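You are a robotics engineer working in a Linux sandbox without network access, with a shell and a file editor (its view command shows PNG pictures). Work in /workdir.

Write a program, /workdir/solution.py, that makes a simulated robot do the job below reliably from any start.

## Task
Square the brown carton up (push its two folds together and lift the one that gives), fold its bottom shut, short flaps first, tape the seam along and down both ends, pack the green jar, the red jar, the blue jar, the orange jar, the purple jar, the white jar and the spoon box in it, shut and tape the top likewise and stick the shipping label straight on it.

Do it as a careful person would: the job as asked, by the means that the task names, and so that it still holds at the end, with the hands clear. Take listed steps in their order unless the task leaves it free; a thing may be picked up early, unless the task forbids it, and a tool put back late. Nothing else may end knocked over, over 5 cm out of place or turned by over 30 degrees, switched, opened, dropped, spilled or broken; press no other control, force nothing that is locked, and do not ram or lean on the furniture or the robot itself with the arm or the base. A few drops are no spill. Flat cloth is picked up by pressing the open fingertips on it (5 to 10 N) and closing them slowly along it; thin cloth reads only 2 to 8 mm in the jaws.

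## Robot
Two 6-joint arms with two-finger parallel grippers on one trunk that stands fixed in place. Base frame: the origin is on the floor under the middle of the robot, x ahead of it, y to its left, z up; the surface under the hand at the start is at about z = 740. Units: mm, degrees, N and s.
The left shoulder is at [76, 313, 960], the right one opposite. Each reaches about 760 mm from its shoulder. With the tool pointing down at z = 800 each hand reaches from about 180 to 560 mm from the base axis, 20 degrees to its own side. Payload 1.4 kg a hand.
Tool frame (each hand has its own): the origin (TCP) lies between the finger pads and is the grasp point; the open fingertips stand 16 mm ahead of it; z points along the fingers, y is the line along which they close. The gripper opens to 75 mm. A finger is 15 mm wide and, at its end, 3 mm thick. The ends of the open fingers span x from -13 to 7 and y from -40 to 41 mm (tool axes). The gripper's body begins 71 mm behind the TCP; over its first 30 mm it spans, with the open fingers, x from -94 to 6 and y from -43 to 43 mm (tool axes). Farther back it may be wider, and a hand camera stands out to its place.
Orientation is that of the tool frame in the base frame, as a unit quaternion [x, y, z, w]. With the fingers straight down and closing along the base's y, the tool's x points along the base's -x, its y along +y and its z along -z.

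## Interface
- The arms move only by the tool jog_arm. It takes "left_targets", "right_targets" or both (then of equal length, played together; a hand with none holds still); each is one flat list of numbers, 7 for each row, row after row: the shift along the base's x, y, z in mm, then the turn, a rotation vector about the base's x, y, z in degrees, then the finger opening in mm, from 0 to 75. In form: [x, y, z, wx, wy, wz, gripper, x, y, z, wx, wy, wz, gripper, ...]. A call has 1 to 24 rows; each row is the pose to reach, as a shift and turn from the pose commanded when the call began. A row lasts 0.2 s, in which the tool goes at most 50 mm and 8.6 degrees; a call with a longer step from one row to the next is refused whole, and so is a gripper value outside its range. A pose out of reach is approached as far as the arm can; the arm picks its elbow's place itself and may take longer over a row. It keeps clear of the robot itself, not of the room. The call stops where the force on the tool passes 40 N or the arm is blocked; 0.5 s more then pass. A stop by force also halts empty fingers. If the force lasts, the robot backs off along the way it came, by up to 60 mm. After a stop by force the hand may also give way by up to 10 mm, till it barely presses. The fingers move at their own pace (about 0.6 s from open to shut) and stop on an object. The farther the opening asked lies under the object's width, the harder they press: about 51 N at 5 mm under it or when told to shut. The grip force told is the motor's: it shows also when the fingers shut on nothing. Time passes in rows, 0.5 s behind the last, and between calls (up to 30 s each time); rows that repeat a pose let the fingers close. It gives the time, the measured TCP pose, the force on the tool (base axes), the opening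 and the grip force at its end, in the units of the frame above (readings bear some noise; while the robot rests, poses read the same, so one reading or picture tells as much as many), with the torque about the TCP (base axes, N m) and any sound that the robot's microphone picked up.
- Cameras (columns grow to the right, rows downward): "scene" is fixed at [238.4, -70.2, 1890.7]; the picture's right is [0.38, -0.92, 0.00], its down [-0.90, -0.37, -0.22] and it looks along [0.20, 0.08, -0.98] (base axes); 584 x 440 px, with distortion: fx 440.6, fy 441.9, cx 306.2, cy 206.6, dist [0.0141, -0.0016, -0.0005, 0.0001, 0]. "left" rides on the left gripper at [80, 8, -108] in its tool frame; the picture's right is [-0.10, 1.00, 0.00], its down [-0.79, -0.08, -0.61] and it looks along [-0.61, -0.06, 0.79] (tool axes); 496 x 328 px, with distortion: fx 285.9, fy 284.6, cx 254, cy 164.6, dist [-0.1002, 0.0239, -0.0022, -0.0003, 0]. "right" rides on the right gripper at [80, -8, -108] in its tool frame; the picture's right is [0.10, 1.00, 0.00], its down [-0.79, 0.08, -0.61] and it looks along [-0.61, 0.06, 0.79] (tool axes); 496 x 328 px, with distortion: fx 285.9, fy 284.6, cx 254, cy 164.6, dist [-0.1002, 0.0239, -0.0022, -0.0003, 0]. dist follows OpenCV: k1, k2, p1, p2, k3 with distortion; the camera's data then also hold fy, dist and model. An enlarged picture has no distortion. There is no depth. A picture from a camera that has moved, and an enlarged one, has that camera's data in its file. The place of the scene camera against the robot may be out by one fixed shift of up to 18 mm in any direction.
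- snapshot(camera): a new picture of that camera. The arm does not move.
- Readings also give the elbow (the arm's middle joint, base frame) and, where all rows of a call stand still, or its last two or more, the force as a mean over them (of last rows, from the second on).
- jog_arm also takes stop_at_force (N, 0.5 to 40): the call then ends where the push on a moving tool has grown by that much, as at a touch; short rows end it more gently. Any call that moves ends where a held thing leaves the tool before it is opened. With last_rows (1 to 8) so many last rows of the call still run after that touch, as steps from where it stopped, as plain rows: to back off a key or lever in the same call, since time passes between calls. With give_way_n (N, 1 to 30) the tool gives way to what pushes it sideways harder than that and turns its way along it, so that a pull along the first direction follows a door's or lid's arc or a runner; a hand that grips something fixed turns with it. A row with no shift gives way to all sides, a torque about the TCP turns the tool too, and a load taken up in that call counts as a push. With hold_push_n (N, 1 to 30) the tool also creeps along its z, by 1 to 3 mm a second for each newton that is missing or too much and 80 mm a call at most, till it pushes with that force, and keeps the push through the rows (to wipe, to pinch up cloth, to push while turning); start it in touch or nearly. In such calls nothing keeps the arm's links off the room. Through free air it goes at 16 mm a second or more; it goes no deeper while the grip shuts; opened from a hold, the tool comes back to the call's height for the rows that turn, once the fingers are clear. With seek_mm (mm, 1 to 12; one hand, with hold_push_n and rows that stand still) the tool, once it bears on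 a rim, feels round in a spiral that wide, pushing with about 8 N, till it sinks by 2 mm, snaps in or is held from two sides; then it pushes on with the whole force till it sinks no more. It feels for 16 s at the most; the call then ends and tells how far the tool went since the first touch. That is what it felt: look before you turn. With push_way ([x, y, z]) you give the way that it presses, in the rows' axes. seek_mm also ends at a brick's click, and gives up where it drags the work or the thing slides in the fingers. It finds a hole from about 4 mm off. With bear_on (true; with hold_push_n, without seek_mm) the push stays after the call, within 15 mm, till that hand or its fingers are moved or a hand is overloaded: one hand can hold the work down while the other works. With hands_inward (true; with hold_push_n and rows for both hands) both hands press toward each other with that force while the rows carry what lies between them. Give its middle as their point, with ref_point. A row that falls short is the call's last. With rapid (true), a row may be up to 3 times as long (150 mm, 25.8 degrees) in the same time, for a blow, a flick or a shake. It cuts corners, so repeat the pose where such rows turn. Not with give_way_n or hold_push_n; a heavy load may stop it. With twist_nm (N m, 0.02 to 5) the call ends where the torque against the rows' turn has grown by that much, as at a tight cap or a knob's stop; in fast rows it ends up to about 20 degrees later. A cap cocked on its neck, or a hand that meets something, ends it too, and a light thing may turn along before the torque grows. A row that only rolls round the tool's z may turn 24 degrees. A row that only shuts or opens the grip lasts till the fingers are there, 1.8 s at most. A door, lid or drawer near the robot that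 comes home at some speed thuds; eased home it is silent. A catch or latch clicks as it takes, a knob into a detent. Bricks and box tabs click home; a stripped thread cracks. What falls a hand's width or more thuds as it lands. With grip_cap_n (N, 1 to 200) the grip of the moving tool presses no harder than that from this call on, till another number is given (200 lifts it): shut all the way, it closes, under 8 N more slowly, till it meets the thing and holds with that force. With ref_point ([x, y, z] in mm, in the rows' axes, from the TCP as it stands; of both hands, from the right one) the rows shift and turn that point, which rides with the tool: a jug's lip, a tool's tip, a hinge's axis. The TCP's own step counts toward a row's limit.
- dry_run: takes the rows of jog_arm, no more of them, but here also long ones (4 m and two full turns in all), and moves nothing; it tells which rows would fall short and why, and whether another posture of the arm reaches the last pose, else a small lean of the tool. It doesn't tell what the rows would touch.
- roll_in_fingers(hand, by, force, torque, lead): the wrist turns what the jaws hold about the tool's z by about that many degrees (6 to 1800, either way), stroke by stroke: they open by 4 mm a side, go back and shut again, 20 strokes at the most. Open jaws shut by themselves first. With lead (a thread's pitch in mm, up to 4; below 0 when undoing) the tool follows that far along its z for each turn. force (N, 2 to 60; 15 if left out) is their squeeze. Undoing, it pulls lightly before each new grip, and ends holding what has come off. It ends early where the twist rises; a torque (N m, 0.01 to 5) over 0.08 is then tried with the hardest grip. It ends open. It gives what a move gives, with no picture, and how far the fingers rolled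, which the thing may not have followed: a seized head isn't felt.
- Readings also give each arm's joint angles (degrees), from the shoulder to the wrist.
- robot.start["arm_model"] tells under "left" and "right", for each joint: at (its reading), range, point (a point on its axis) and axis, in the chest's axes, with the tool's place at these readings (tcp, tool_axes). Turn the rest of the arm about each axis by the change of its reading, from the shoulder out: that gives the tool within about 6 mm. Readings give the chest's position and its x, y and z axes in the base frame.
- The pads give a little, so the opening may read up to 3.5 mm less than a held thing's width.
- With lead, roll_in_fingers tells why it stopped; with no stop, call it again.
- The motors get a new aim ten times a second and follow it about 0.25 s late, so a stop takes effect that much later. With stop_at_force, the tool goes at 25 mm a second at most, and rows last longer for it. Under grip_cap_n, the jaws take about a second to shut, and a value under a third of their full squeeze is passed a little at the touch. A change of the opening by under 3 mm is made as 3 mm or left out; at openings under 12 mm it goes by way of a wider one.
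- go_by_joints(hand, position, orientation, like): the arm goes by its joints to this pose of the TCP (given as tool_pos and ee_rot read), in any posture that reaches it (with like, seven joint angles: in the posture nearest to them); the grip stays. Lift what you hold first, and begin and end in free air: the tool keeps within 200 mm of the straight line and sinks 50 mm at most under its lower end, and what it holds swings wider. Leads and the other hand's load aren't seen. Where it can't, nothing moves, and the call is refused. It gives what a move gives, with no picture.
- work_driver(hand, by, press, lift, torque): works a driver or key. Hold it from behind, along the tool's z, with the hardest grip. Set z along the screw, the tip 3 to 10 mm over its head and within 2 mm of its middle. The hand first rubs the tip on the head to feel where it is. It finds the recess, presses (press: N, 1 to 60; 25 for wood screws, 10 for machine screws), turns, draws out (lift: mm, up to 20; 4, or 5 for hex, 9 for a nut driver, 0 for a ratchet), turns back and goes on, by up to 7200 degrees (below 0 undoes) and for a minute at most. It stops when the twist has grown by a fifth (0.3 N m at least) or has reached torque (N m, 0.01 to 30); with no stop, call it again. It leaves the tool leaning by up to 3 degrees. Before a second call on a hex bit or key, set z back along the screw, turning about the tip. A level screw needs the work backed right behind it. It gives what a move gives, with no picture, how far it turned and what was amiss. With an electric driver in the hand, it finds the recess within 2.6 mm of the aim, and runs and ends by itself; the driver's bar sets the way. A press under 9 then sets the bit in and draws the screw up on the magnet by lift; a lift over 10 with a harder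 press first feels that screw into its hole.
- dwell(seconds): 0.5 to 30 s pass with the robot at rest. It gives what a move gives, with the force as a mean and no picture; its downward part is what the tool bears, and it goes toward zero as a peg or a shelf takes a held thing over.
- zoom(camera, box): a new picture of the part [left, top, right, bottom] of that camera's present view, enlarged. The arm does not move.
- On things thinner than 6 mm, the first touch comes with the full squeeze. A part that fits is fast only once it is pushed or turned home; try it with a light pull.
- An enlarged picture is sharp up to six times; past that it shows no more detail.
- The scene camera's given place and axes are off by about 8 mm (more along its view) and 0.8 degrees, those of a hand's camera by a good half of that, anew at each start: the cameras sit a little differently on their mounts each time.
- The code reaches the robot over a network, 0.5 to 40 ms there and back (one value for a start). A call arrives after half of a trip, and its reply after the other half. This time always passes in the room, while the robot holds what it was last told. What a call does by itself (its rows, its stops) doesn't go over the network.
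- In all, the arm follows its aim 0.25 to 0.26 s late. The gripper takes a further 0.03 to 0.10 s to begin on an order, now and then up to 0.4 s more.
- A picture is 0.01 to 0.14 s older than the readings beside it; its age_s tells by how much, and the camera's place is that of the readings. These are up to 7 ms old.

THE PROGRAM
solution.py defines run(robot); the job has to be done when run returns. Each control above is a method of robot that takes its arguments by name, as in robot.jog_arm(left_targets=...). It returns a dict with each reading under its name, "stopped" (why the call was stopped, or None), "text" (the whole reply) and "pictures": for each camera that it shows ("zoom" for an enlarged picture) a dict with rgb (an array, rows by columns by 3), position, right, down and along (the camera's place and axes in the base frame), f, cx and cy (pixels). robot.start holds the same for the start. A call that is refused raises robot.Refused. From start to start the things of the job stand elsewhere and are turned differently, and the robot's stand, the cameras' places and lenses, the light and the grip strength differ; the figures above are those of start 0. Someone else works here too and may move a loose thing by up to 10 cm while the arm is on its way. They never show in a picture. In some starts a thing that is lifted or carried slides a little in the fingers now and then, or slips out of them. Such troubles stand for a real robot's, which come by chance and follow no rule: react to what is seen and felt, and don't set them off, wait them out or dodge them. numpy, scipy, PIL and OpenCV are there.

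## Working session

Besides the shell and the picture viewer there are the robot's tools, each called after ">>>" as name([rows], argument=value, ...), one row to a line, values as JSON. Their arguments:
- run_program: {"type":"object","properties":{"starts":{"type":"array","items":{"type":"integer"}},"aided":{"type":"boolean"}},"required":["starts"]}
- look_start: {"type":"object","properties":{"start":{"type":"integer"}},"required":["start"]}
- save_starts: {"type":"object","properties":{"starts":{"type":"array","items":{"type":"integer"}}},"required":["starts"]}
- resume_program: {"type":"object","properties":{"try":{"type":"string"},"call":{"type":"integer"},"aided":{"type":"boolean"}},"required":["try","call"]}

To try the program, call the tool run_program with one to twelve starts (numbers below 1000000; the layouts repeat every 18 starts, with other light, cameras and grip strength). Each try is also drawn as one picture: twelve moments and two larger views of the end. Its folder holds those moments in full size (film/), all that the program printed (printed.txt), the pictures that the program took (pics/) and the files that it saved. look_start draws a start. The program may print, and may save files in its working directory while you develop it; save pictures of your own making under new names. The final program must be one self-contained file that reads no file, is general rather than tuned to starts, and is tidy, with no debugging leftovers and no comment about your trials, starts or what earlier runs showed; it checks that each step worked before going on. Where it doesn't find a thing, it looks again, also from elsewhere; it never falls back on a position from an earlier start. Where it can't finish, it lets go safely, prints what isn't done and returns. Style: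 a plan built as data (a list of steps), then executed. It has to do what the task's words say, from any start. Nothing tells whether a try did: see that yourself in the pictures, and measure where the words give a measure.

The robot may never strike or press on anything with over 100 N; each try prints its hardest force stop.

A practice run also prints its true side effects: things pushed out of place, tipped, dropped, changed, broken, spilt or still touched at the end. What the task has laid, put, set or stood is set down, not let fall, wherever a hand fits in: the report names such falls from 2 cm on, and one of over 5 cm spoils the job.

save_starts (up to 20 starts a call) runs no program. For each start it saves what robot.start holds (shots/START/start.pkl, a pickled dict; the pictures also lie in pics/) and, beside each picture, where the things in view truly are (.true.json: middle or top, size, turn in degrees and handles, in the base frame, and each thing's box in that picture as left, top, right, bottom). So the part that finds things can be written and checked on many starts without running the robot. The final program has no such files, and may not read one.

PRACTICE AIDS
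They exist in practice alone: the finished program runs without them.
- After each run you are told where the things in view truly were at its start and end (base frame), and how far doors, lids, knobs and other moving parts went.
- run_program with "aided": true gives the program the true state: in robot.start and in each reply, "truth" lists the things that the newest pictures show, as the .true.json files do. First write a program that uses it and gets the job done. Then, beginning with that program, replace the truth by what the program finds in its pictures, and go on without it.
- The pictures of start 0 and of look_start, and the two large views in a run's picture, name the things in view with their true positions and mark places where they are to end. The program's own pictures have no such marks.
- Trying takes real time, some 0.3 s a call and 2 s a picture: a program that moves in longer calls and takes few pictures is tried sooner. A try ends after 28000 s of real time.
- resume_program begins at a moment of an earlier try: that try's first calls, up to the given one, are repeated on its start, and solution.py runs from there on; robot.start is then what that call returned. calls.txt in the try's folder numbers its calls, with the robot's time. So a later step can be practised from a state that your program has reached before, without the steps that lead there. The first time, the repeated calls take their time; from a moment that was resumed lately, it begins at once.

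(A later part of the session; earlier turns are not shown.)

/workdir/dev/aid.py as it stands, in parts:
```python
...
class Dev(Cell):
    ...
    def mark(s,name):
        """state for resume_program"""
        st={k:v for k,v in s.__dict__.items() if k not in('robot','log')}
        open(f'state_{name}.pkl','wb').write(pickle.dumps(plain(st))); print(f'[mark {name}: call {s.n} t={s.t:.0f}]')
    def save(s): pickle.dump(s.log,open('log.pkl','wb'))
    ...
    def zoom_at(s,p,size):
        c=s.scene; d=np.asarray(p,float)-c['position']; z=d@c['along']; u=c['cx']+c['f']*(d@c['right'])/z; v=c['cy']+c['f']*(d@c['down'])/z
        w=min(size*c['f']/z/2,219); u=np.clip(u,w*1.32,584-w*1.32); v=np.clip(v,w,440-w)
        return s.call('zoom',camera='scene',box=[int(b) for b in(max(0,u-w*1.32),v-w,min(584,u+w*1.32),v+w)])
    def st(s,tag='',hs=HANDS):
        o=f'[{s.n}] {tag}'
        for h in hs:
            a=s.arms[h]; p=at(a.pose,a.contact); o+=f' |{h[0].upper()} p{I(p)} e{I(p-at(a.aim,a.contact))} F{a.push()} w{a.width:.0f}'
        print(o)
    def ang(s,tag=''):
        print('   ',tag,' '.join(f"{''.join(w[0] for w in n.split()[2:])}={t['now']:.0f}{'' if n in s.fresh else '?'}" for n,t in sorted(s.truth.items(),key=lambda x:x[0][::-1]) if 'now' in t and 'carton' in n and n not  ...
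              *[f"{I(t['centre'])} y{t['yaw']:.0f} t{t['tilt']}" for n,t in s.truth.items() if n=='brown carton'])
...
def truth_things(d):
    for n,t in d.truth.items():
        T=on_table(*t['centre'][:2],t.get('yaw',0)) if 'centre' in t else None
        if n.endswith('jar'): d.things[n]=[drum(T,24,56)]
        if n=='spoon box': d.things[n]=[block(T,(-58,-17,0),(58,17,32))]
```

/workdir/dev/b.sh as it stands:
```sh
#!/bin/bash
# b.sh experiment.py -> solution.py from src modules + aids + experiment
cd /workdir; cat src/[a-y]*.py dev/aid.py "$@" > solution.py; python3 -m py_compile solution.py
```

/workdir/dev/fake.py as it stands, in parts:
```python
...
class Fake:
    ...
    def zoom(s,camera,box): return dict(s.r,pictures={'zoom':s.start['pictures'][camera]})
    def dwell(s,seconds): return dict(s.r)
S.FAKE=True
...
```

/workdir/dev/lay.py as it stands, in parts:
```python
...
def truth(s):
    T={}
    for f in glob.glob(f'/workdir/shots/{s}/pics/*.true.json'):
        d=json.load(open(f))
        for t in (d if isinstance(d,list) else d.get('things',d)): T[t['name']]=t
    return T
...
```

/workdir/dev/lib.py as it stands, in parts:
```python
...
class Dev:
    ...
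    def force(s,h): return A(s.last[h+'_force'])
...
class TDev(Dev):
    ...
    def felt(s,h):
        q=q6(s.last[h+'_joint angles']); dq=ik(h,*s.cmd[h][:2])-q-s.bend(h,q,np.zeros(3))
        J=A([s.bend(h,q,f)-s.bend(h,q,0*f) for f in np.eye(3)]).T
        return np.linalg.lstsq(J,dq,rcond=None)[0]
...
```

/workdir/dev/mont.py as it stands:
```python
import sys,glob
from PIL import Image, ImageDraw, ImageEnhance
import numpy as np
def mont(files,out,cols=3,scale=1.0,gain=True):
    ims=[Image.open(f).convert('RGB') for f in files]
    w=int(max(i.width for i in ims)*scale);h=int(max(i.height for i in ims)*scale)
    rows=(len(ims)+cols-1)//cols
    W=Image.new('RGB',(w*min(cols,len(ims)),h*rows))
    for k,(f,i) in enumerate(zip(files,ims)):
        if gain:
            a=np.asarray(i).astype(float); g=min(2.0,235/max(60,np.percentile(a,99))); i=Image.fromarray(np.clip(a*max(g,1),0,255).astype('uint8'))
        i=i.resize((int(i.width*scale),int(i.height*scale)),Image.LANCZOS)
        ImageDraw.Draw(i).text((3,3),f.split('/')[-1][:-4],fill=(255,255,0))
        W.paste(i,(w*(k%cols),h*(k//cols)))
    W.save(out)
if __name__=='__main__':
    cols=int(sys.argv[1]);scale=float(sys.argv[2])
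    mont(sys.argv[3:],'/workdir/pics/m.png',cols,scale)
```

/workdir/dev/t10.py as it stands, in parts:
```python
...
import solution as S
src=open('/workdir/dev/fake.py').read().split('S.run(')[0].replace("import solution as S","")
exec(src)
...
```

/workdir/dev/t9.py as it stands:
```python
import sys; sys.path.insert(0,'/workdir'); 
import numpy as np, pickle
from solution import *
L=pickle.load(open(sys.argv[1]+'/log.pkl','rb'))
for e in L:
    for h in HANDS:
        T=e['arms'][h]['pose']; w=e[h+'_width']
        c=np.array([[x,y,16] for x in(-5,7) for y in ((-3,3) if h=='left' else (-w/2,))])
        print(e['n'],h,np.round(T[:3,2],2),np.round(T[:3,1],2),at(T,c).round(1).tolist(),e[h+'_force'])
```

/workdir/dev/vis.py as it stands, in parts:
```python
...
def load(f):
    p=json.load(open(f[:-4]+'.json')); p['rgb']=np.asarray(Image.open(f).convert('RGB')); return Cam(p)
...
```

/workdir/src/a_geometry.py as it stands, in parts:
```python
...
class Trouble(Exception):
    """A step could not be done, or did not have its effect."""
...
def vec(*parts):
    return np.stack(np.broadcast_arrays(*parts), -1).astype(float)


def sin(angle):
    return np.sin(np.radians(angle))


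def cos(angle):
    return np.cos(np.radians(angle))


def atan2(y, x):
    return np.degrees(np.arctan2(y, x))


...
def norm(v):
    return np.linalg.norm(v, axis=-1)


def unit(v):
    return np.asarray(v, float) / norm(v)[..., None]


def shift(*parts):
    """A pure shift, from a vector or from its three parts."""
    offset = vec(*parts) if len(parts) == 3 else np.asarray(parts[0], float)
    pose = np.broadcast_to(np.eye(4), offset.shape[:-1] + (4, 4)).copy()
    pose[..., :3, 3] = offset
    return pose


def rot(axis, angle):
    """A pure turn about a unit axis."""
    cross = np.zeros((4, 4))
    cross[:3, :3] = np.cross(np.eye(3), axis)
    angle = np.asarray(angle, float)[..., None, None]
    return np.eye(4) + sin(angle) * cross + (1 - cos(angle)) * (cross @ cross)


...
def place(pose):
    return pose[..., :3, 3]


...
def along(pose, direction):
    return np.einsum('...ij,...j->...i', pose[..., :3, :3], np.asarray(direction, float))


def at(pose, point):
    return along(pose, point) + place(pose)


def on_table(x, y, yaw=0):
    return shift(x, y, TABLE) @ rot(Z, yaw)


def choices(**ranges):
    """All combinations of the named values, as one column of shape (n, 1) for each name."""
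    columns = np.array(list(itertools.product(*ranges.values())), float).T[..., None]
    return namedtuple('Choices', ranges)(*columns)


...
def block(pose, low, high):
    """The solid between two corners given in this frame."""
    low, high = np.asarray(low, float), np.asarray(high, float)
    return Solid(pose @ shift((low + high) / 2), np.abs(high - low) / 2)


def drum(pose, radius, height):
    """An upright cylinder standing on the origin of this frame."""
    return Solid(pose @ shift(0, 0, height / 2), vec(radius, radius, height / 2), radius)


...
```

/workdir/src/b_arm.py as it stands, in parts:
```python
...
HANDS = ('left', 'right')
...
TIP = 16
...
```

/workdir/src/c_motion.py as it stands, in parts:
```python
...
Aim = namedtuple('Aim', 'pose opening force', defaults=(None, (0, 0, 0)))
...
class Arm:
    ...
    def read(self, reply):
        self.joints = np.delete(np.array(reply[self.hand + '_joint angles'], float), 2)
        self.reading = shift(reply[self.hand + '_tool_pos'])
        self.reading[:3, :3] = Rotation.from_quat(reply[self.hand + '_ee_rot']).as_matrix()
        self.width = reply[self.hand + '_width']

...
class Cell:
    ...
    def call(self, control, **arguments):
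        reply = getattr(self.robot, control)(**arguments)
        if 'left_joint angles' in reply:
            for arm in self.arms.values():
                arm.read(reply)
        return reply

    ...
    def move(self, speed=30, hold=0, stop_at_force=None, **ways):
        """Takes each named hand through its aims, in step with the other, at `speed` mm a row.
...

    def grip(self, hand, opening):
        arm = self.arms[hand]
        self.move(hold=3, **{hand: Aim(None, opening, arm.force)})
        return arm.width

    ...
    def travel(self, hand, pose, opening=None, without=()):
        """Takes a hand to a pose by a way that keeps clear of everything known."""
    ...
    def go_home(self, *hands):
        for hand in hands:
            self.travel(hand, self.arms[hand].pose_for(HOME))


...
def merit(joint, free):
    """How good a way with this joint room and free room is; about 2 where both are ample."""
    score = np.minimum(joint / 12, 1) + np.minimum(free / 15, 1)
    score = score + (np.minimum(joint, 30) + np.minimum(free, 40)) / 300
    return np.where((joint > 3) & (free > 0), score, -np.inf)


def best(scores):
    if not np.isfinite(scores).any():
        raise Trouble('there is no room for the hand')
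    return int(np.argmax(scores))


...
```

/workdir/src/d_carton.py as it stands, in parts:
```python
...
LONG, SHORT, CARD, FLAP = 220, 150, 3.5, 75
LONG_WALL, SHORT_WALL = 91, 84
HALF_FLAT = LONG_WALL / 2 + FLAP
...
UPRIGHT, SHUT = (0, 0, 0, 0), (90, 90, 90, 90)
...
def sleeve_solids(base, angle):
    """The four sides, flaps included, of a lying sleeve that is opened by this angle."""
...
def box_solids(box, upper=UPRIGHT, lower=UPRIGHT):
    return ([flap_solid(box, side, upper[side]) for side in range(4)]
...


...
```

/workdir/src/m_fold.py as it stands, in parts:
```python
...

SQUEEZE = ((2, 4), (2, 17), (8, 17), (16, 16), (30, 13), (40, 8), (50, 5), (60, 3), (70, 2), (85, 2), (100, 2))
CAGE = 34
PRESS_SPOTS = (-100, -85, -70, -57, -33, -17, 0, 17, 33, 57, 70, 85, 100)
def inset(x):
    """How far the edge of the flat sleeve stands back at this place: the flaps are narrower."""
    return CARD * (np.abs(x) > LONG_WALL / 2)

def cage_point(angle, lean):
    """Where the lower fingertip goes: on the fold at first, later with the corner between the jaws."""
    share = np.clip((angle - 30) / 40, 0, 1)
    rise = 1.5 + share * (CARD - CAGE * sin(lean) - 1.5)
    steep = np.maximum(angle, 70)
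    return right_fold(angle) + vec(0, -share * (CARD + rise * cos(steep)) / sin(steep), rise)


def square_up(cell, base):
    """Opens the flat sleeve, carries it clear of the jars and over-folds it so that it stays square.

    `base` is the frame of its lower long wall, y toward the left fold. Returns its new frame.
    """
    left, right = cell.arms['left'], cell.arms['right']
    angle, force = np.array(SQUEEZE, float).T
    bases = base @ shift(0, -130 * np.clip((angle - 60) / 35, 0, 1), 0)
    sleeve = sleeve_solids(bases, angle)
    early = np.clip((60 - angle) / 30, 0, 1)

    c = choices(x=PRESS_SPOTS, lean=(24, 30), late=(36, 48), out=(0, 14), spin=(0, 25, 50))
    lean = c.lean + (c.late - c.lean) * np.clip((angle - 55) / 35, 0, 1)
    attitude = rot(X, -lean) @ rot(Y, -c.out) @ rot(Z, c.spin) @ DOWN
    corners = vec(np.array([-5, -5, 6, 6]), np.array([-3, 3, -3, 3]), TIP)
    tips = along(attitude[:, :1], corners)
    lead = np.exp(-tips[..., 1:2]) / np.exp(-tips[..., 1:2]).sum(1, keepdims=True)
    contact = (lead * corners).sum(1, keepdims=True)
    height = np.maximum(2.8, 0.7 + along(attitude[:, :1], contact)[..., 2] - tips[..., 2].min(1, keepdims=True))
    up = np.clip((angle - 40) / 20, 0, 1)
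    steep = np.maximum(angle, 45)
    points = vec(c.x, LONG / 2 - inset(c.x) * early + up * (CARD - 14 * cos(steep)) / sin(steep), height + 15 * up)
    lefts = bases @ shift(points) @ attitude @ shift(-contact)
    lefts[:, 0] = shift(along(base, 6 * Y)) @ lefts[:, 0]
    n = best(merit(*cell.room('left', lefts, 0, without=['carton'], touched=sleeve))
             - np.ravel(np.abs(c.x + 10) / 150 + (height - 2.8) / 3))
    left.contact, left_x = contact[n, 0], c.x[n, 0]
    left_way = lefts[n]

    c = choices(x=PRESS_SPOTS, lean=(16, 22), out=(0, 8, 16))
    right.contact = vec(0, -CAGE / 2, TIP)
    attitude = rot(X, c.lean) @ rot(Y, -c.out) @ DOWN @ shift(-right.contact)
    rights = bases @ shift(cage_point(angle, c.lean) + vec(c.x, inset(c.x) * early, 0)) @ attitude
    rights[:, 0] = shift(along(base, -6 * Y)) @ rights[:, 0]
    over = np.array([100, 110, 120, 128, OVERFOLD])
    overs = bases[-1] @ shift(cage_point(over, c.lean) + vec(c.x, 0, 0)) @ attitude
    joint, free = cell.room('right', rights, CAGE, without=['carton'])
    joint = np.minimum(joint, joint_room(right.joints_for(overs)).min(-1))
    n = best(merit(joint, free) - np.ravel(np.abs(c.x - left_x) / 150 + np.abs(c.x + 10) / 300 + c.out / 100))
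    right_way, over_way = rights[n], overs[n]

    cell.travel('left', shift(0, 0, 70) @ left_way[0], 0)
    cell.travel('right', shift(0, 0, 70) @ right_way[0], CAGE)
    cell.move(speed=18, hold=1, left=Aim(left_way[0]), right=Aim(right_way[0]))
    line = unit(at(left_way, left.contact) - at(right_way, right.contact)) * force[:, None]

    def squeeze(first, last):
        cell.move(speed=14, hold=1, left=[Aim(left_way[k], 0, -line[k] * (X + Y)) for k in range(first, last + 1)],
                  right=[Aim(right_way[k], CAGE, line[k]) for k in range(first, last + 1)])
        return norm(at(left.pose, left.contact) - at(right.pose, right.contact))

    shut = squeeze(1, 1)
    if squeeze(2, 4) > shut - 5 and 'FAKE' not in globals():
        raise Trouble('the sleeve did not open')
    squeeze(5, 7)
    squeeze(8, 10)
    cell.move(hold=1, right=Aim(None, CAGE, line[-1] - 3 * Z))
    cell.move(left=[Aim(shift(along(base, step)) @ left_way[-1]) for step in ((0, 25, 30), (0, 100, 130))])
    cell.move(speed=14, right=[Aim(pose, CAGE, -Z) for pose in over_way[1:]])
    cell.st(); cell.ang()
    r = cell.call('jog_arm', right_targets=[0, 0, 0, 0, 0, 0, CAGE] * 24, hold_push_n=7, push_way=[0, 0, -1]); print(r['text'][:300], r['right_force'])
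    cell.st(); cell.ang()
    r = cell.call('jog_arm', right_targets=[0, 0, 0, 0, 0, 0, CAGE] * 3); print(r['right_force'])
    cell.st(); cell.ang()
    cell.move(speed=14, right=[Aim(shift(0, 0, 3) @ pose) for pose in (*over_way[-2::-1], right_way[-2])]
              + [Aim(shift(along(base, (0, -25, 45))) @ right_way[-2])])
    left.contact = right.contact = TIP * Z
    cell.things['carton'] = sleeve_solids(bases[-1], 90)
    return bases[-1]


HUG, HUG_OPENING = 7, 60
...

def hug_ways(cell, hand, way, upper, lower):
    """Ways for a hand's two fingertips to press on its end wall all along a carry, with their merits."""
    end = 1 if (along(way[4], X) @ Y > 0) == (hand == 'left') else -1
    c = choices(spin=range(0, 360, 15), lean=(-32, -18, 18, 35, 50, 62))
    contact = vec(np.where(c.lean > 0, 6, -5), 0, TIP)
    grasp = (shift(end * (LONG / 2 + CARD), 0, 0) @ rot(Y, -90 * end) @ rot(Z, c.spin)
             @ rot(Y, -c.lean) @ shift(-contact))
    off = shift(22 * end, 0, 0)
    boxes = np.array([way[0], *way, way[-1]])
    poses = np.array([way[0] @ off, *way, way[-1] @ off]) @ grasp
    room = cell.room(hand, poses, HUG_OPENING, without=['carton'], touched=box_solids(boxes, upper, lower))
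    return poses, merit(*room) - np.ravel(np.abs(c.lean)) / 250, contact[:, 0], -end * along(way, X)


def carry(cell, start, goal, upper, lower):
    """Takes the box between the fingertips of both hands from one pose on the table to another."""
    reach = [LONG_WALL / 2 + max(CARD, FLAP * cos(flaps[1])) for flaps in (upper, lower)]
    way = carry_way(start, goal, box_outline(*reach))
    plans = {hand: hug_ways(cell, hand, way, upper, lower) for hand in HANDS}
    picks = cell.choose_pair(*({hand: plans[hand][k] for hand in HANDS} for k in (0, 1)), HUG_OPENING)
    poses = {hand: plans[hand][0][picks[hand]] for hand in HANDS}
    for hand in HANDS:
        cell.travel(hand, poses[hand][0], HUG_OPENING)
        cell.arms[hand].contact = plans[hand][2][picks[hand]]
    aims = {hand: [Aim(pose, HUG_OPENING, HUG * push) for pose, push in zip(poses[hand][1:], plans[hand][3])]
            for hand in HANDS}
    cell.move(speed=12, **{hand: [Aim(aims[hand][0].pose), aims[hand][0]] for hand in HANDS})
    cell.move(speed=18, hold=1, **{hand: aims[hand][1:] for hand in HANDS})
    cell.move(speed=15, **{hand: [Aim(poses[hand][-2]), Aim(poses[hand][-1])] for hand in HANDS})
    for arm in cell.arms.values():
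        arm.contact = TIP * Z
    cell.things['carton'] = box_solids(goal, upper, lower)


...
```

```bash
cd /workdir; python3 - <<'E'
s=open('src/m_fold.py').read()
a=s.index("    cell.st(); cell.ang()\n    r = cell.call"); b=s.index("    cell.move(speed=14, right=[Aim(shift(0, 0, 3)")
s=s[:a]+"    cell.press('right', -Z, 7)\n    cell.call('dwell', seconds=4)\n"+s[b:]
a=s.index("def hug_ways"); b=s.index("def carry(")
s=s[:a]+'''def hug_ways(cell, hand, way, upper, lower):
    """Ways for a hand's two fingertips to press on its end wall all along a carry, with their merits."""
    end = 1 if (along(way[4], X) @ Y > 0) == (hand == 'left') else -1
    c = choices(spin=range(0, 360, 15), lean=(-35, -20, 20, 35, 50, 65), high=(0, 1))
    contact = vec(np.where(c.lean > 0, 6, -5), 0, TIP)
    upward = np.clip(way[0, 2, 1:3] + way[-1, 2, 1:3], -1, 1)
    spare = vec(SHORT, SHORT_WALL) / 2 - 12 - HUG_OPENING / 2 * np.abs(vec(cos(c.spin), sin(c.spin)))
    offset = c.high[..., None] * upward * np.clip(spare, 0, 32)
    grasp = (shift(end * (LONG / 2 + CARD), offset[..., 0], offset[..., 1]) @ rot(Y, -90 * end)
             @ rot(Z, c.spin) @ rot(Y, -c.lean) @ shift(-contact))
    off = shift(22 * end, 0, 0)
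    boxes = np.array([way[0], *way, way[-1]])
    poses = np.array([way[0] @ off, *way, way[-1] @ off]) @ grasp
    room = cell.room(hand, poses, HUG_OPENING, without=['carton'], touched=box_solids(boxes, upper, lower))
    return poses, merit(*room) - np.ravel(np.abs(c.lean) / 250 + c.high / 8), contact[:, 0], -end * along(way, X)


'''+s[b:]
s=s.replace("    cell.move(speed=18, hold=1, **{hand: aims[hand][1:] for hand in HANDS})\n","""    cell.st('hug'); print({h:(picks[h]//12*15,picks[h]%12//2,picks[h]%2,round(plans[h][1][picks[h]],2)) for h in HANDS})
    for k in (1,4,7):
        cell.move(speed=18, hold=1, **{hand: aims[hand][k:k+3] for hand in HANDS}); cell.ang()
    cell.st()
""")
open('src/m_fold.py','w').write(s)
s=open('src/c_motion.py').read()
s=s.replace("""    def grip(self, hand, opening):""","""    def felt(self, hand):
        \"\"\"The mean force that a resting hand exerts on its surroundings, less what it carries.\"\"\"
        reply = self.call('dwell', seconds=0.6)
        return -np.array(reply[hand + '_mean force']) + self.arms[hand].load.weight * Z

    def press(self, hand, direction, force, most=20):
        \"\"\"Creeps on in this direction until the hand presses with the force; tells how far it went.\"\"\"
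        arm, gone = self.arms[hand], 0
        while gone < most and (missing := force - self.felt(hand) @ direction) > 0:
            step = np.clip(missing / 3, 0.7, 2)
            gone += step
            self.move(**{hand: Aim(shift(step * direction) @ arm.aim, None, arm.force)})
        return gone

    def grip(self, hand, opening):""")
s=s.replace("+ self.arms[hand].load.weight * Z\n\n    def press","- self.arms[hand].load.weight * Z\n\n    def press")
open('src/c_motion.py','w').write(s)
s=open('dev/fake.py').read()
s=s.replace("def dwell(s,seconds): return dict(s.r)","def dwell(s,seconds): return dict(s.r,**{h+'_mean force':[0,0,0] for h in S.HANDS})")
open('dev/fake.py','w').write(s)
E
cat > dev/x1.py <<'E'
def run(robot):
    d=Dev(robot,6)
    try:
        truth_things(d); d.things['mount']=[block(np.eye(4),(-200,-500,600),(135,500,905))]
        G=on_table(314,-352,2); d.things['gun']=[block(G,(-58,-11,0),(60,11,47)),drum(G@shift(128.7,28.3,0),54,60),block(G,(150,-46,0),(248,20,55))]
        base=on_table(373,5); d.things['carton']=sleeve_solids(base,2)
        base=square_up(d,base); d.ang('squared'); d.mark('sq')
        t=d.truth['brown carton']
        if abs(t['centre'][1]-5)>20: base=on_table(*t['centre'][:2],t['yaw']+90)
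        lie=shift(0,0,78.5)@rot(Z,90)@rot(X,-90)
        box=on_table(385,-30)@lie
        carry(d,base@lie,box,UPRIGHT,UPRIGHT); d.ang('moved'); d.mark('mv')
        goal=on_table(385,-30,90)@shift(0,0,HALF_FLAT)
        carry(d,box,goal,UPRIGHT,UPRIGHT); d.ang('turned')
        d.go_home(*HANDS); d.zoom_at(place(goal),450); d.mark('up'); d.ang()
    finally: d.save()
E
dev/b.sh dev/x1.py; python3 dev/fake.py 6 2>&1 | tail
```

```text
[mark mv: call 39 t=43]
[43] hug |L p[379 79 823] e[-6 -5 5] F[-0.  0.  0.] w60 |R p[363 -139 853] e[-7 4 3] F[ 0.  0. -0.] w60
{'left': (np.int64(315), np.int64(3), np.int64(0), np.float64(1.67)), 'right': (np.int64(210), np.int64(3), np.int64(1), np.float64(1.64))}
     lw=2 [373 5 742] y-90 t0
     lw=2 [373 5 742] y-90 t0
     lw=2 [373 5 742] y-90 t0
[46]  |L p[388 79 865] e[3 -5 5] F[ 0. -0.  0.] w60 |R p[418 -139 881] e[1 5 5] F[-0.  0. -0.] w60
    turned lw=2 [373 5 742] y-90 t0
[mark up: call 50 t=71]
     lw=2 [373 5 742] y-90 t0
```

>>> run_program(starts=[6], aided=true)

```text
start 6: the program crashed; ended at 10 s after 5 calls; force stops 0; side effects: carton left bottom is still touched; carton back bottom is still touched; picture: runs/024_start6/film.png
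truly, at the start (base frame, mm): brown carton middle [373.0, 5.0, 742.0], turned -90.0 degrees; green jar middle [244.0, 161.0, 768.0], turned 162.0 degrees; brown carton inside top [333.0, 5.0, 818.0], turned -90.0 degrees; red jar middle [242.0, 236.0, 768.0], turned 97.0 degrees; blue jar middle [449.0, 180.0, 768.0], turned 134.0 degrees; orange jar middle [317.0, 239.0, 768.0], turned -89.0 degrees; purple jar middle [575.0, 93.0, 768.0], turned -171.0 degrees; white jar middle [446.0, 279.0, 768.0], turned -28.0 degrees; spoon box middle [600.0, 204.0, 756.0], turned 100.0 degrees; shipping label middle [483.0, -465.0, 815.0], turned -90.0 degrees; brown carton front bottom flap middle [289.0, 5.0, 742.0], turned to 0.0 degrees (shut 90.0, open 0.0); brown carton left bottom flap middle [293.0, 40.0, 748.0], turned to 0.0 degrees (shut 90.0, open 0.0); brown carton back bottom flap middle [289.0, -145.0, 751.0], turned to 0.0 degrees (shut 90.0, open 0.0); brown carton left wall middle [373.0, 40.0, 748.0], turned to 2.0 degrees (shut 90.0, open 0.0); brown carton back wall middle [373.0, -145.0, 751.0], turned to 178.0 degrees (shut 90.0, open 0.0); brown carton right bottom flap middle [293.0, -180.0, 744.0], turned to -0.0 degrees (shut 90.0, open 0.0)
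truly, at the end (base frame, mm): brown carton middle [374.0, 7.0, 761.0], turned -91.0 degrees; green jar middle [244.0, 161.0, 768.0], turned 162.0 degrees; brown carton inside top [334.0, 21.0, 837.0], turned -91.0 degrees; red jar middle [242.0, 236.0, 768.0], turned 97.0 degrees; blue jar middle [449.0, 180.0, 768.0], turned 134.0 degrees; orange jar middle [317.0, 239.0, 768.0], turned -89.0 degrees; purple jar middle [575.0, 93.0, 768.0], turned -171.0 degrees; white jar middle [446.0, 279.0, 768.0], turned -28.0 degrees; spoon box middle [600.0, 204.0, 756.0], turned 100.0 degrees; shipping label middle [483.0, -465.0, 815.0], turned -90.0 degrees; brown carton right bottom flap middle [292.0, -174.0, 797.0], turned to -0.0 degrees (shut 90.0, open 0.0); brown carton left bottom flap middle [294.0, 43.0, 761.0], turned to 0.5 degrees (shut 90.0, open 0.0); brown carton right wall middle [372.0, -175.0, 797.0], turned to 2.0 degrees (shut 90.0, open 0.0); brown carton left wall middle [374.0, 42.0, 761.0], turned to 2.1 degrees (shut 90.0, open 0.0); brown carton back bottom flap middle [289.0, -138.0, 797.0], turned to 0.4 degrees (shut 90.0, open 0.0); brown carton back wall middle [372.0, -139.0, 797.0], turned to 178.0 degrees (shut 90.0, open 0.0)
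truly, parts that move: brown carton front bottom flap turns from 90 (shut) to 0 (open) degrees: 0 at the start, 0 to 0 on the way, 0 at the end; brown carton left bottom flap turns from 90 (shut) to 0 (open) degrees: 0 at the start, 0 to 0.5 on the way, 0.5 at the end; brown carton back bottom flap turns from 90 (shut) to 0 (open) degrees: 0 at the start, 0 to 0.4 on the way, 0.4 at the end; brown carton left wall turns from 90 (shut) to 0 (open) degrees: 2 at the start, 2 to 2.1 on the way, 2.1 at the end; brown carton back wall turns from 90 (shut) to 0 (open) degrees: 178 at the start, 178 to 178 on the way, 178 at the end; brown carton right bottom flap turns from 90 (shut) to 0 (open) degrees: -0 at the start, -0 to -0 on the way, -0 at the end; brown carton left top flap turns from 90 (shut) to 0 (open) degrees: 0 at the start, 0 to 0 on the way, 0 at the end; brown carton front top flap turns from 90 (shut) to 0 (open) degrees: 0 at the start, 0 to 0 on the way, 0 at the end
Traceback (most recent call last):
  File "solution.py", line 865, in run
    base=square_up(d,base); d.ang('squared'); d.mark('sq')
  File "solution.py", line 712, in square_up
    raise Trouble('the sleeve did not open')
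<run_path>.Trouble: the sleeve did not open
```

```bash
cd /workdir; for r in 021 023 024; do python3 dev/t9.py runs/${r}_start6 | sed -n 5,10p | cut -c1-190; echo; done
```

```text
3 left [ 0.  -0.4 -0.9] [-0.   0.9 -0.4] [[321.9, 117.4, 744.0], [321.9, 122.9, 741.6], [309.9, 117.3, 744.0], [309.9, 122.8, 741.6]] [0.8, -0.1, 1.2]
3 right [ 0.1  0.3 -0.9] [0.  1.  0.3] [[320.9, -258.9, 751.0], [309.1, -258.5, 749.4]] [-0.3, 0.0, -0.2]
4 left [ 0.  -0.4 -0.9] [ 0.   0.9 -0.4] [[324.4, 106.5, 746.8], [324.4, 111.9, 744.2], [312.4, 106.6, 746.7], [312.4, 112.0, 744.1]] [1.5, 18.3, 2.7]
4 right [ 0.1  0.3 -0.9] [-0.   0.9  0.3] [[318.1, -246.7, 752.3], [306.2, -246.4, 750.8]] [-0.6, -17.3, 5.0]
5 left [ 0.  -0.4 -0.9] [ 0.   0.9 -0.4] [[323.9, 107.9, 746.1], [323.9, 113.4, 743.5], [311.9, 107.9, 746.0], [311.9, 113.4, 743.5]] [1.9, 14.8, 5.3]
5 right [ 0.1  0.3 -0.9] [-0.   1.   0.3] [[318.9, -229.8, 820.3], [307.0, -229.5, 818.8]] [0.7, -12.5, 3.8]

3 left [ 0.  -0.4 -0.9] [ 0.   0.9 -0.4] [[322.5, 117.2, 743.6], [322.5, 122.6, 741.2], [310.5, 117.2, 743.6], [310.5, 122.6, 741.1]] [0.1, -0.2, 0.5]
3 right [ 0.1  0.3 -0.9] [-0.   1.   0.3] [[321.1, -259.0, 750.9], [309.2, -258.6, 749.3]] [0.3, -0.2, 0.4]
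4 left [-0.  -0.4 -0.9] [ 0.   0.9 -0.4] [[323.9, 106.3, 747.0], [324.0, 111.7, 744.3], [311.9, 106.5, 746.9], [312.0, 111.9, 744.3]] [-0.6, 19.0, 1.8]
4 right [ 0.1  0.3 -0.9] [-0.   0.9  0.3] [[318.4, -246.8, 752.5], [306.5, -246.5, 751.0]] [1.3, -18.1, 3.2]
5 left [-0.  -0.4 -0.9] [ 0.   0.9 -0.4] [[323.5, 107.3, 746.3], [323.5, 112.8, 743.7], [311.5, 107.4, 746.3], [311.5, 112.9, 743.7]] [1.4, 15.8, 5.3]
5 right [ 0.1  0.3 -0.9] [-0.   1.   0.3] [[319.2, -229.9, 820.6], [307.3, -229.5, 819.0]] [0.6, -13.0, 4.1]

3 left [ 0.  -0.4 -0.9] [-0.   0.9 -0.4] [[322.5, 117.0, 743.8], [322.5, 122.4, 741.4], [310.5, 116.9, 743.8], [310.5, 122.4, 741.3]] [0.9, 0.0, 1.2]
3 right [ 0.1  0.3 -0.9] [0.  1.  0.3] [[320.6, -258.4, 750.9], [308.7, -257.9, 749.2]] [0.2, -0.2, -0.1]
4 left [ 0.  -0.4 -0.9] [ 0.   0.9 -0.4] [[324.2, 106.2, 747.1], [324.2, 111.7, 744.5], [312.2, 106.3, 747.0], [312.2, 111.7, 744.4]] [1.5, 18.3, 4.9]
4 right [ 0.1  0.3 -0.9] [-0.   0.9  0.3] [[318.4, -246.9, 752.3], [306.5, -246.5, 750.8]] [-0.6, -18.4, 5.7]
5 left [ 0.  -0.4 -0.9] [ 0.   0.9 -0.4] [[324.0, 108.1, 746.5], [324.0, 113.5, 743.9], [312.0, 108.1, 746.4], [312.0, 113.5, 743.9]] [2.2, 15.2, 5.7]
5 right [ 0.1  0.2 -1. ] [-0.   1.   0.2] [[318.3, -239.4, 818.0], [306.4, -239.2, 816.5]] [-1.3, -15.7, 1.7]
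Traceback (most recent call last):
  File "/workdir/dev/t9.py", line 7, in <module>
    T=e['arms'][h]['pose']; w=e[h+'_width']
                              ~^^^^^^^^^^^^
KeyError: 'left_width'
```

```bash
cd /workdir; python3 - <<'E'
s=open('src/m_fold.py').read()
s=s.replace("SQUEEZE = ((2, 4), (2, 17), (8, 17), (16, 16), (30, 13),","SQUEEZE = ((2, 0), (2, 19), (8, 19), (16, 17), (30, 13),")
s=s.replace("rise = 1.5 + share * (CARD - CAGE * sin(lean) - 1.5)","rise = 0.7 + share * (CARD - CAGE * sin(lean) - 0.7)")
s=s.replace("    lefts[:, 0] = shift(along(base, 6 * Y)) @ lefts[:, 0]\n","").replace("    rights[:, 0] = shift(along(base, -6 * Y)) @ rights[:, 0]\n","")
s=s.replace("right.contact = vec(0, -CAGE / 2, TIP)","right.contact = vec(-3, -CAGE / 2, TIP)")
a=s.index("    cell.travel('left', shift(0, 0, 70)"); b=s.index("    squeeze(5, 7)")
s=s[:a]+'''    line = unit(at(left_way, left.contact) - at(right_way, right.contact)) * force[:, None]
    outward = along(base, Y)

    def stand(away, up=(0, 0)):
        return {'left': Aim(shift(away * outward + up[0] * Z) @ left_way[0], 0),
                'right': Aim(shift(-away * outward + up[1] * Z) @ right_way[0], CAGE)}

    def squeeze(*stages, up=(0, 0)):
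        cell.move(speed=14, hold=1,
                  left=[Aim(shift(up[0] * Z) @ left_way[k], 0, -line[k] * (X + Y)) for k in stages],
                  right=[Aim(shift(up[1] * Z) @ right_way[k], CAGE, line[k]) for k in stages])
        return norm(at(left.pose, left.contact) - at(right.pose, right.contact))

    for hand, aim in stand(6, (70, 70)).items():
        cell.travel(hand, aim.pose, aim.opening)
    for up in ((0, 0), (-0.5, -1.5), (0, 1.5), (1.5, 0), (1.5, 3), (0, -3)):
        cell.move(speed=18, hold=1, **stand(6, up))
        cell.move(hold=1, **stand(-1.5, up))
        shut = squeeze(1, up=up); cell.st()
        if squeeze(2, 3, 4, up=up) < shut - 5 or 'FAKE' in globals():
            break
        squeeze(3, 2, 1, 0, up=up)
    else:
        raise Trouble('the sleeve did not open')
'''+s[b:]
s=s.replace("squeeze(5, 7)","squeeze(5, 6, 7)").replace("squeeze(8, 10)","squeeze(8, 9, 10)")
open('src/m_fold.py','w').write(s)
E
dev/b.sh dev/x1.py; python3 dev/fake.py 6 2>&1 | tail -1
```

```text
     lw=2 [373 5 742] y-90 t0
```

>>> run_program(starts=[6], aided=true)

```text
start 6: the program crashed; ended at 15 s after 8 calls; force stops 1, the hardest at 40 N; side effects: carton right is still touched; carton back is still touched; carton left is still touched; picture: runs/025_start6/film.png
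truly, at the start (base frame, mm): brown carton middle [373.0, 5.0, 742.0], turned -90.0 degrees; green jar middle [244.0, 161.0, 768.0], turned 162.0 degrees; brown carton inside top [333.0, 5.0, 818.0], turned -90.0 degrees; red jar middle [242.0, 236.0, 768.0], turned 97.0 degrees; blue jar middle [449.0, 180.0, 768.0], turned 134.0 degrees; orange jar middle [317.0, 239.0, 768.0], turned -89.0 degrees; purple jar middle [575.0, 93.0, 768.0], turned -171.0 degrees; white jar middle [446.0, 279.0, 768.0], turned -28.0 degrees; spoon box middle [600.0, 204.0, 756.0], turned 100.0 degrees; shipping label middle [483.0, -465.0, 815.0], turned -90.0 degrees; brown carton front bottom flap middle [289.0, 5.0, 742.0], turned to 0.0 degrees (shut 90.0, open 0.0); brown carton left bottom flap middle [293.0, 40.0, 748.0], turned to 0.0 degrees (shut 90.0, open 0.0); brown carton back bottom flap middle [289.0, -145.0, 751.0], turned to 0.0 degrees (shut 90.0, open 0.0); brown carton left wall middle [373.0, 40.0, 748.0], turned to 2.0 degrees (shut 90.0, open 0.0); brown carton back wall middle [373.0, -145.0, 751.0], turned to 178.0 degrees (shut 90.0, open 0.0); brown carton right bottom flap middle [293.0, -180.0, 744.0], turned to -0.0 degrees (shut 90.0, open 0.0)
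truly, at the end (base frame, mm): brown carton middle [379.0, -70.0, 742.0], turned -89.0 degrees; green jar middle [244.0, 161.0, 768.0], turned 162.0 degrees; red jar middle [242.0, 236.0, 768.0], turned 97.0 degrees; blue jar middle [449.0, 180.0, 768.0], turned 134.0 degrees; orange jar middle [317.0, 239.0, 768.0], turned -89.0 degrees; purple jar middle [575.0, 93.0, 768.0], turned -171.0 degrees; white jar middle [446.0, 279.0, 768.0], turned -28.0 degrees; spoon box middle [600.0, 204.0, 756.0], turned 100.0 degrees; shipping label middle [483.0, -465.0, 815.0], turned -90.0 degrees; brown carton left wall middle [378.0, 20.0, 817.0], turned to 72.8 degrees (shut 90.0, open 0.0); brown carton left bottom flap middle [298.0, 19.0, 817.0], turned to 0.0 degrees (shut 90.0, open 0.0); brown carton right bottom flap middle [301.0, -205.0, 815.0], turned to -0.0 degrees (shut 90.0, open 0.0); brown carton right wall middle [381.0, -204.0, 815.0], turned to 72.8 degrees (shut 90.0, open 0.0); brown carton back bottom flap middle [296.0, -115.0, 890.0], turned to 0.0 degrees (shut 90.0, open 0.0); brown carton back wall middle [380.0, -114.0, 889.0], turned to 107.2 degrees (shut 90.0, open 0.0); brown carton front bottom flap middle [295.0, -71.0, 743.0], turned to 0.1 degrees (shut 90.0, open 0.0)
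truly, parts that move: brown carton front bottom flap turns from 90 (shut) to 0 (open) degrees: 0 at the start, 0 to 0.1 on the way, 0.1 at the end; brown carton left bottom flap turns from 90 (shut) to 0 (open) degrees: 0 at the start, 0 to 0 on the way, 0 at the end; brown carton back bottom flap turns from 90 (shut) to 0 (open) degrees: 0 at the start, 0 to 0 on the way, 0 at the end; brown carton left wall turns from 90 (shut) to 0 (open) degrees: 2 at the start, 2 to 72.8 on the way, 72.8 at the end; brown carton back wall turns from 90 (shut) to 0 (open) degrees: 178 at the start, 107.2 to 178 on the way, 107.2 at the end; brown carton right bottom flap turns from 90 (shut) to 0 (open) degrees: -0 at the start, -0 to -0 on the way, -0 at the end; brown carton left top flap turns from 90 (shut) to 0 (open) degrees: 0 at the start, 0 to 0 on the way, 0 at the end; brown carton front top flap turns from 90 (shut) to 0 (open) degrees: 0 at the start, 0 to 0 on the way, 0 at the end
[5]  |L p[344 109 747] e[4 -6 4] F[ -0.8 -16.4   1.5] w0 |R p[335 -249 749] e[-5 6 0] F[ 0.4 17.3  0.8] w35
[8] ['stopped in row 9 (left hand): the force on the tool passed its limit at 40 N (the readings are from after the stop); the commanded pose is now the mea']
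Traceback (most recent call last):
  File "solution.py", line 874, in run
    base=square_up(d,base); d.ang('squared'); d.mark('sq')
  File "solution.py", line 723, in square_up
    squeeze(8, 9, 10)
    ~~~~~~~^^^^^^^^^^
  File "solution.py", line 706, in squeeze
    cell.move(speed=14, hold=1,
    ~~~~~~~~~^^^^^^^^^^^^^^^^^^
  File "solution.py", line 402, in move
    return self.play(rows + rows[-1:] * hold, stop_at_force)
           ~~~~~~~~~^^^^^^^^^^^^^^^^^^^^^^^^^^^^^^^^^^^^^^^^
  File "solution.py", line 433, in play
    raise Trouble(reply['stopped'] or 'an arm fell short of its aim')
<run_path>.Trouble: stopped in row 9 (left hand): the force on the tool passed its limit at 40 N (the readings are from after the stop); the commanded pose is now the measured one
```

```bash
cd /workdir; python3 dev/t9.py runs/025_start6 | sed -n 9,16p | cut -c1-190; python3 dev/mont.py 2 1 runs/025_start6/film/1[01]*.png; ls runs/025_start6/film
```

```text
5 left [ 0.2 -0.4 -0.9] [-0.4  0.8 -0.5] [[354.0, 114.3, 747.6], [351.6, 119.0, 744.7], [343.5, 108.7, 747.3], [341.0, 113.3, 744.4]] [-0.3, 17.3, -1.1]
5 right [ 0.3  0.3 -0.9] [-0.   0.9  0.3] [[336.7, -249.8, 749.7], [325.1, -248.9, 746.8]] [0.4, -17.1, -0.7]
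6 left [ 0.2 -0.4 -0.9] [-0.4  0.8 -0.5] [[352.7, 117.2, 745.8], [350.3, 121.9, 742.9], [342.1, 111.5, 745.3], [339.7, 116.2, 742.5]] [-1.3, 12.2, -0.9]
6 right [ 0.3  0.3 -0.9] [-0.   1.   0.3] [[337.6, -231.1, 819.1], [326.0, -230.3, 816.1]] [-0.5, -10.2, 2.9]
7 left [ 0.2 -0.4 -0.9] [-0.4  0.8 -0.5] [[348.8, 121.2, 755.0], [346.3, 125.8, 752.1], [338.2, 115.4, 754.8], [335.8, 120.0, 751.9]] [1.1, 3.1, -2.6]
7 right [ 0.3  0.2 -0.9] [-0.   1.   0.3] [[341.5, -186.7, 868.7], [329.9, -186.0, 865.5]] [-1.4, -5.4, 3.6]
8 left [ 0.3 -0.6 -0.8] [-0.4  0.6 -0.7] [[351.4, 44.2, 742.9], [348.8, 47.9, 738.9], [341.1, 38.2, 744.2], [338.5, 41.9, 740.3]] [0.3, 4.1, 3.9]
8 right [ 0.3  0.2 -0.9] [-0.   1.   0.2] [[350.2, -224.2, 889.8], [338.8, -223.4, 886.1]] [0.2, -2.4, 1.0]
00_0s.png
01_0s.png
02_6s.png
03_6s.png
04_6s.png
05_6s.png
06_13s.png
07_13s.png
08_13s.png
09_13s.png
10_15s.png
11_15s.png
```

View /workdir/runs/025_start6/film.png

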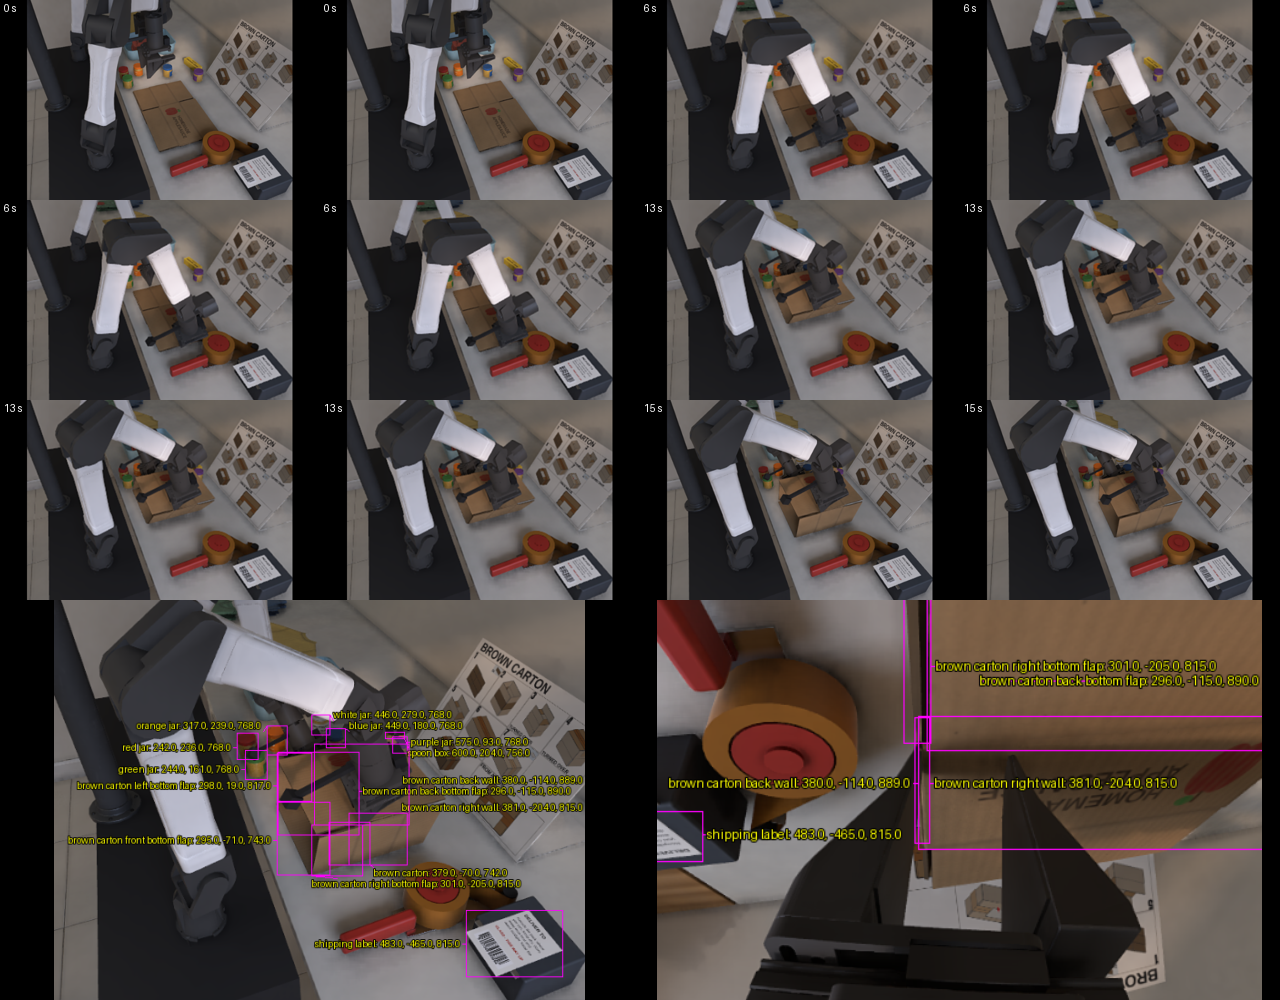

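```bash
cd /workdir; python3 - <<'E'
s=open('src/m_fold.py').read()
a=s.index("SQUEEZE = "); b=s.index("CAGE = 34")
s=s[:a]+'''# Stages of squaring: opening angle, squeezing force, slide to the right, lift of the left fold.
SQUEEZE = ((2, 0, 0, 0), (2, 19, 0, 0), (8, 19, 0, 0), (16, 17, 0, 0), (30, 13, 0, 0), (40, 9, 0, 4),
           (50, 7, 0, 14), (60, 5.5, 0, 26), (70, 4.5, 60, 28), (80, 4, 130, 28), (90, 3.5, 130, 16),
           (100, 3, 130, 5))
'''+s[b:]
s=s.replace("""    angle, force = np.array(SQUEEZE, float).T
    bases = base @ shift(0, -130 * np.clip((angle - 60) / 35, 0, 1), 0)
""","""    angle, force, slide, lift = np.array(SQUEEZE, float).T
    bases = base @ shift(0, -slide - LONG / 2, 0) @ rot(X, atan2(lift, LONG)) @ shift(0, LONG / 2, 0)
    rest = base @ shift(0, -slide[-1], 0)
""")
a=s.index("    up = np.clip((angle - 40) / 20, 0, 1)"); b=s.index("    n = best(merit(*cell.room('left'")
s=s[:a]+"""    lefts = shift(at(bases, vec(c.x, LONG / 2 - inset(c.x) * early, height)) - place(base)) @ base
    lefts = lefts @ attitude @ shift(-contact)
"""+s[b:]
s=s.replace("overs = bases[-1] @","overs = rest @").replace("sleeve_solids(bases[-1], 90)\n    return bases[-1]","sleeve_solids(rest, 90)\n    return rest")
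s=s.replace("-line[k] * (X + Y))","-line[k])")
s=s.replace("    squeeze(5, 6, 7)\n    squeeze(8, 9, 10)\n","    squeeze(5, 6, 7); cell.st(); cell.ang()\n    squeeze(8, 9); cell.st(); cell.ang()\n    squeeze(10, 11); cell.st(); cell.ang()\n")
s=s.replace("right_way[-2]","right_way[-2]")
open('src/m_fold.py','w').write(s)
E
dev/b.sh dev/x1.py; python3 dev/fake.py 6 2>&1 | tail -1
```

```text
     lw=2 [373 5 742] y-90 t0
```

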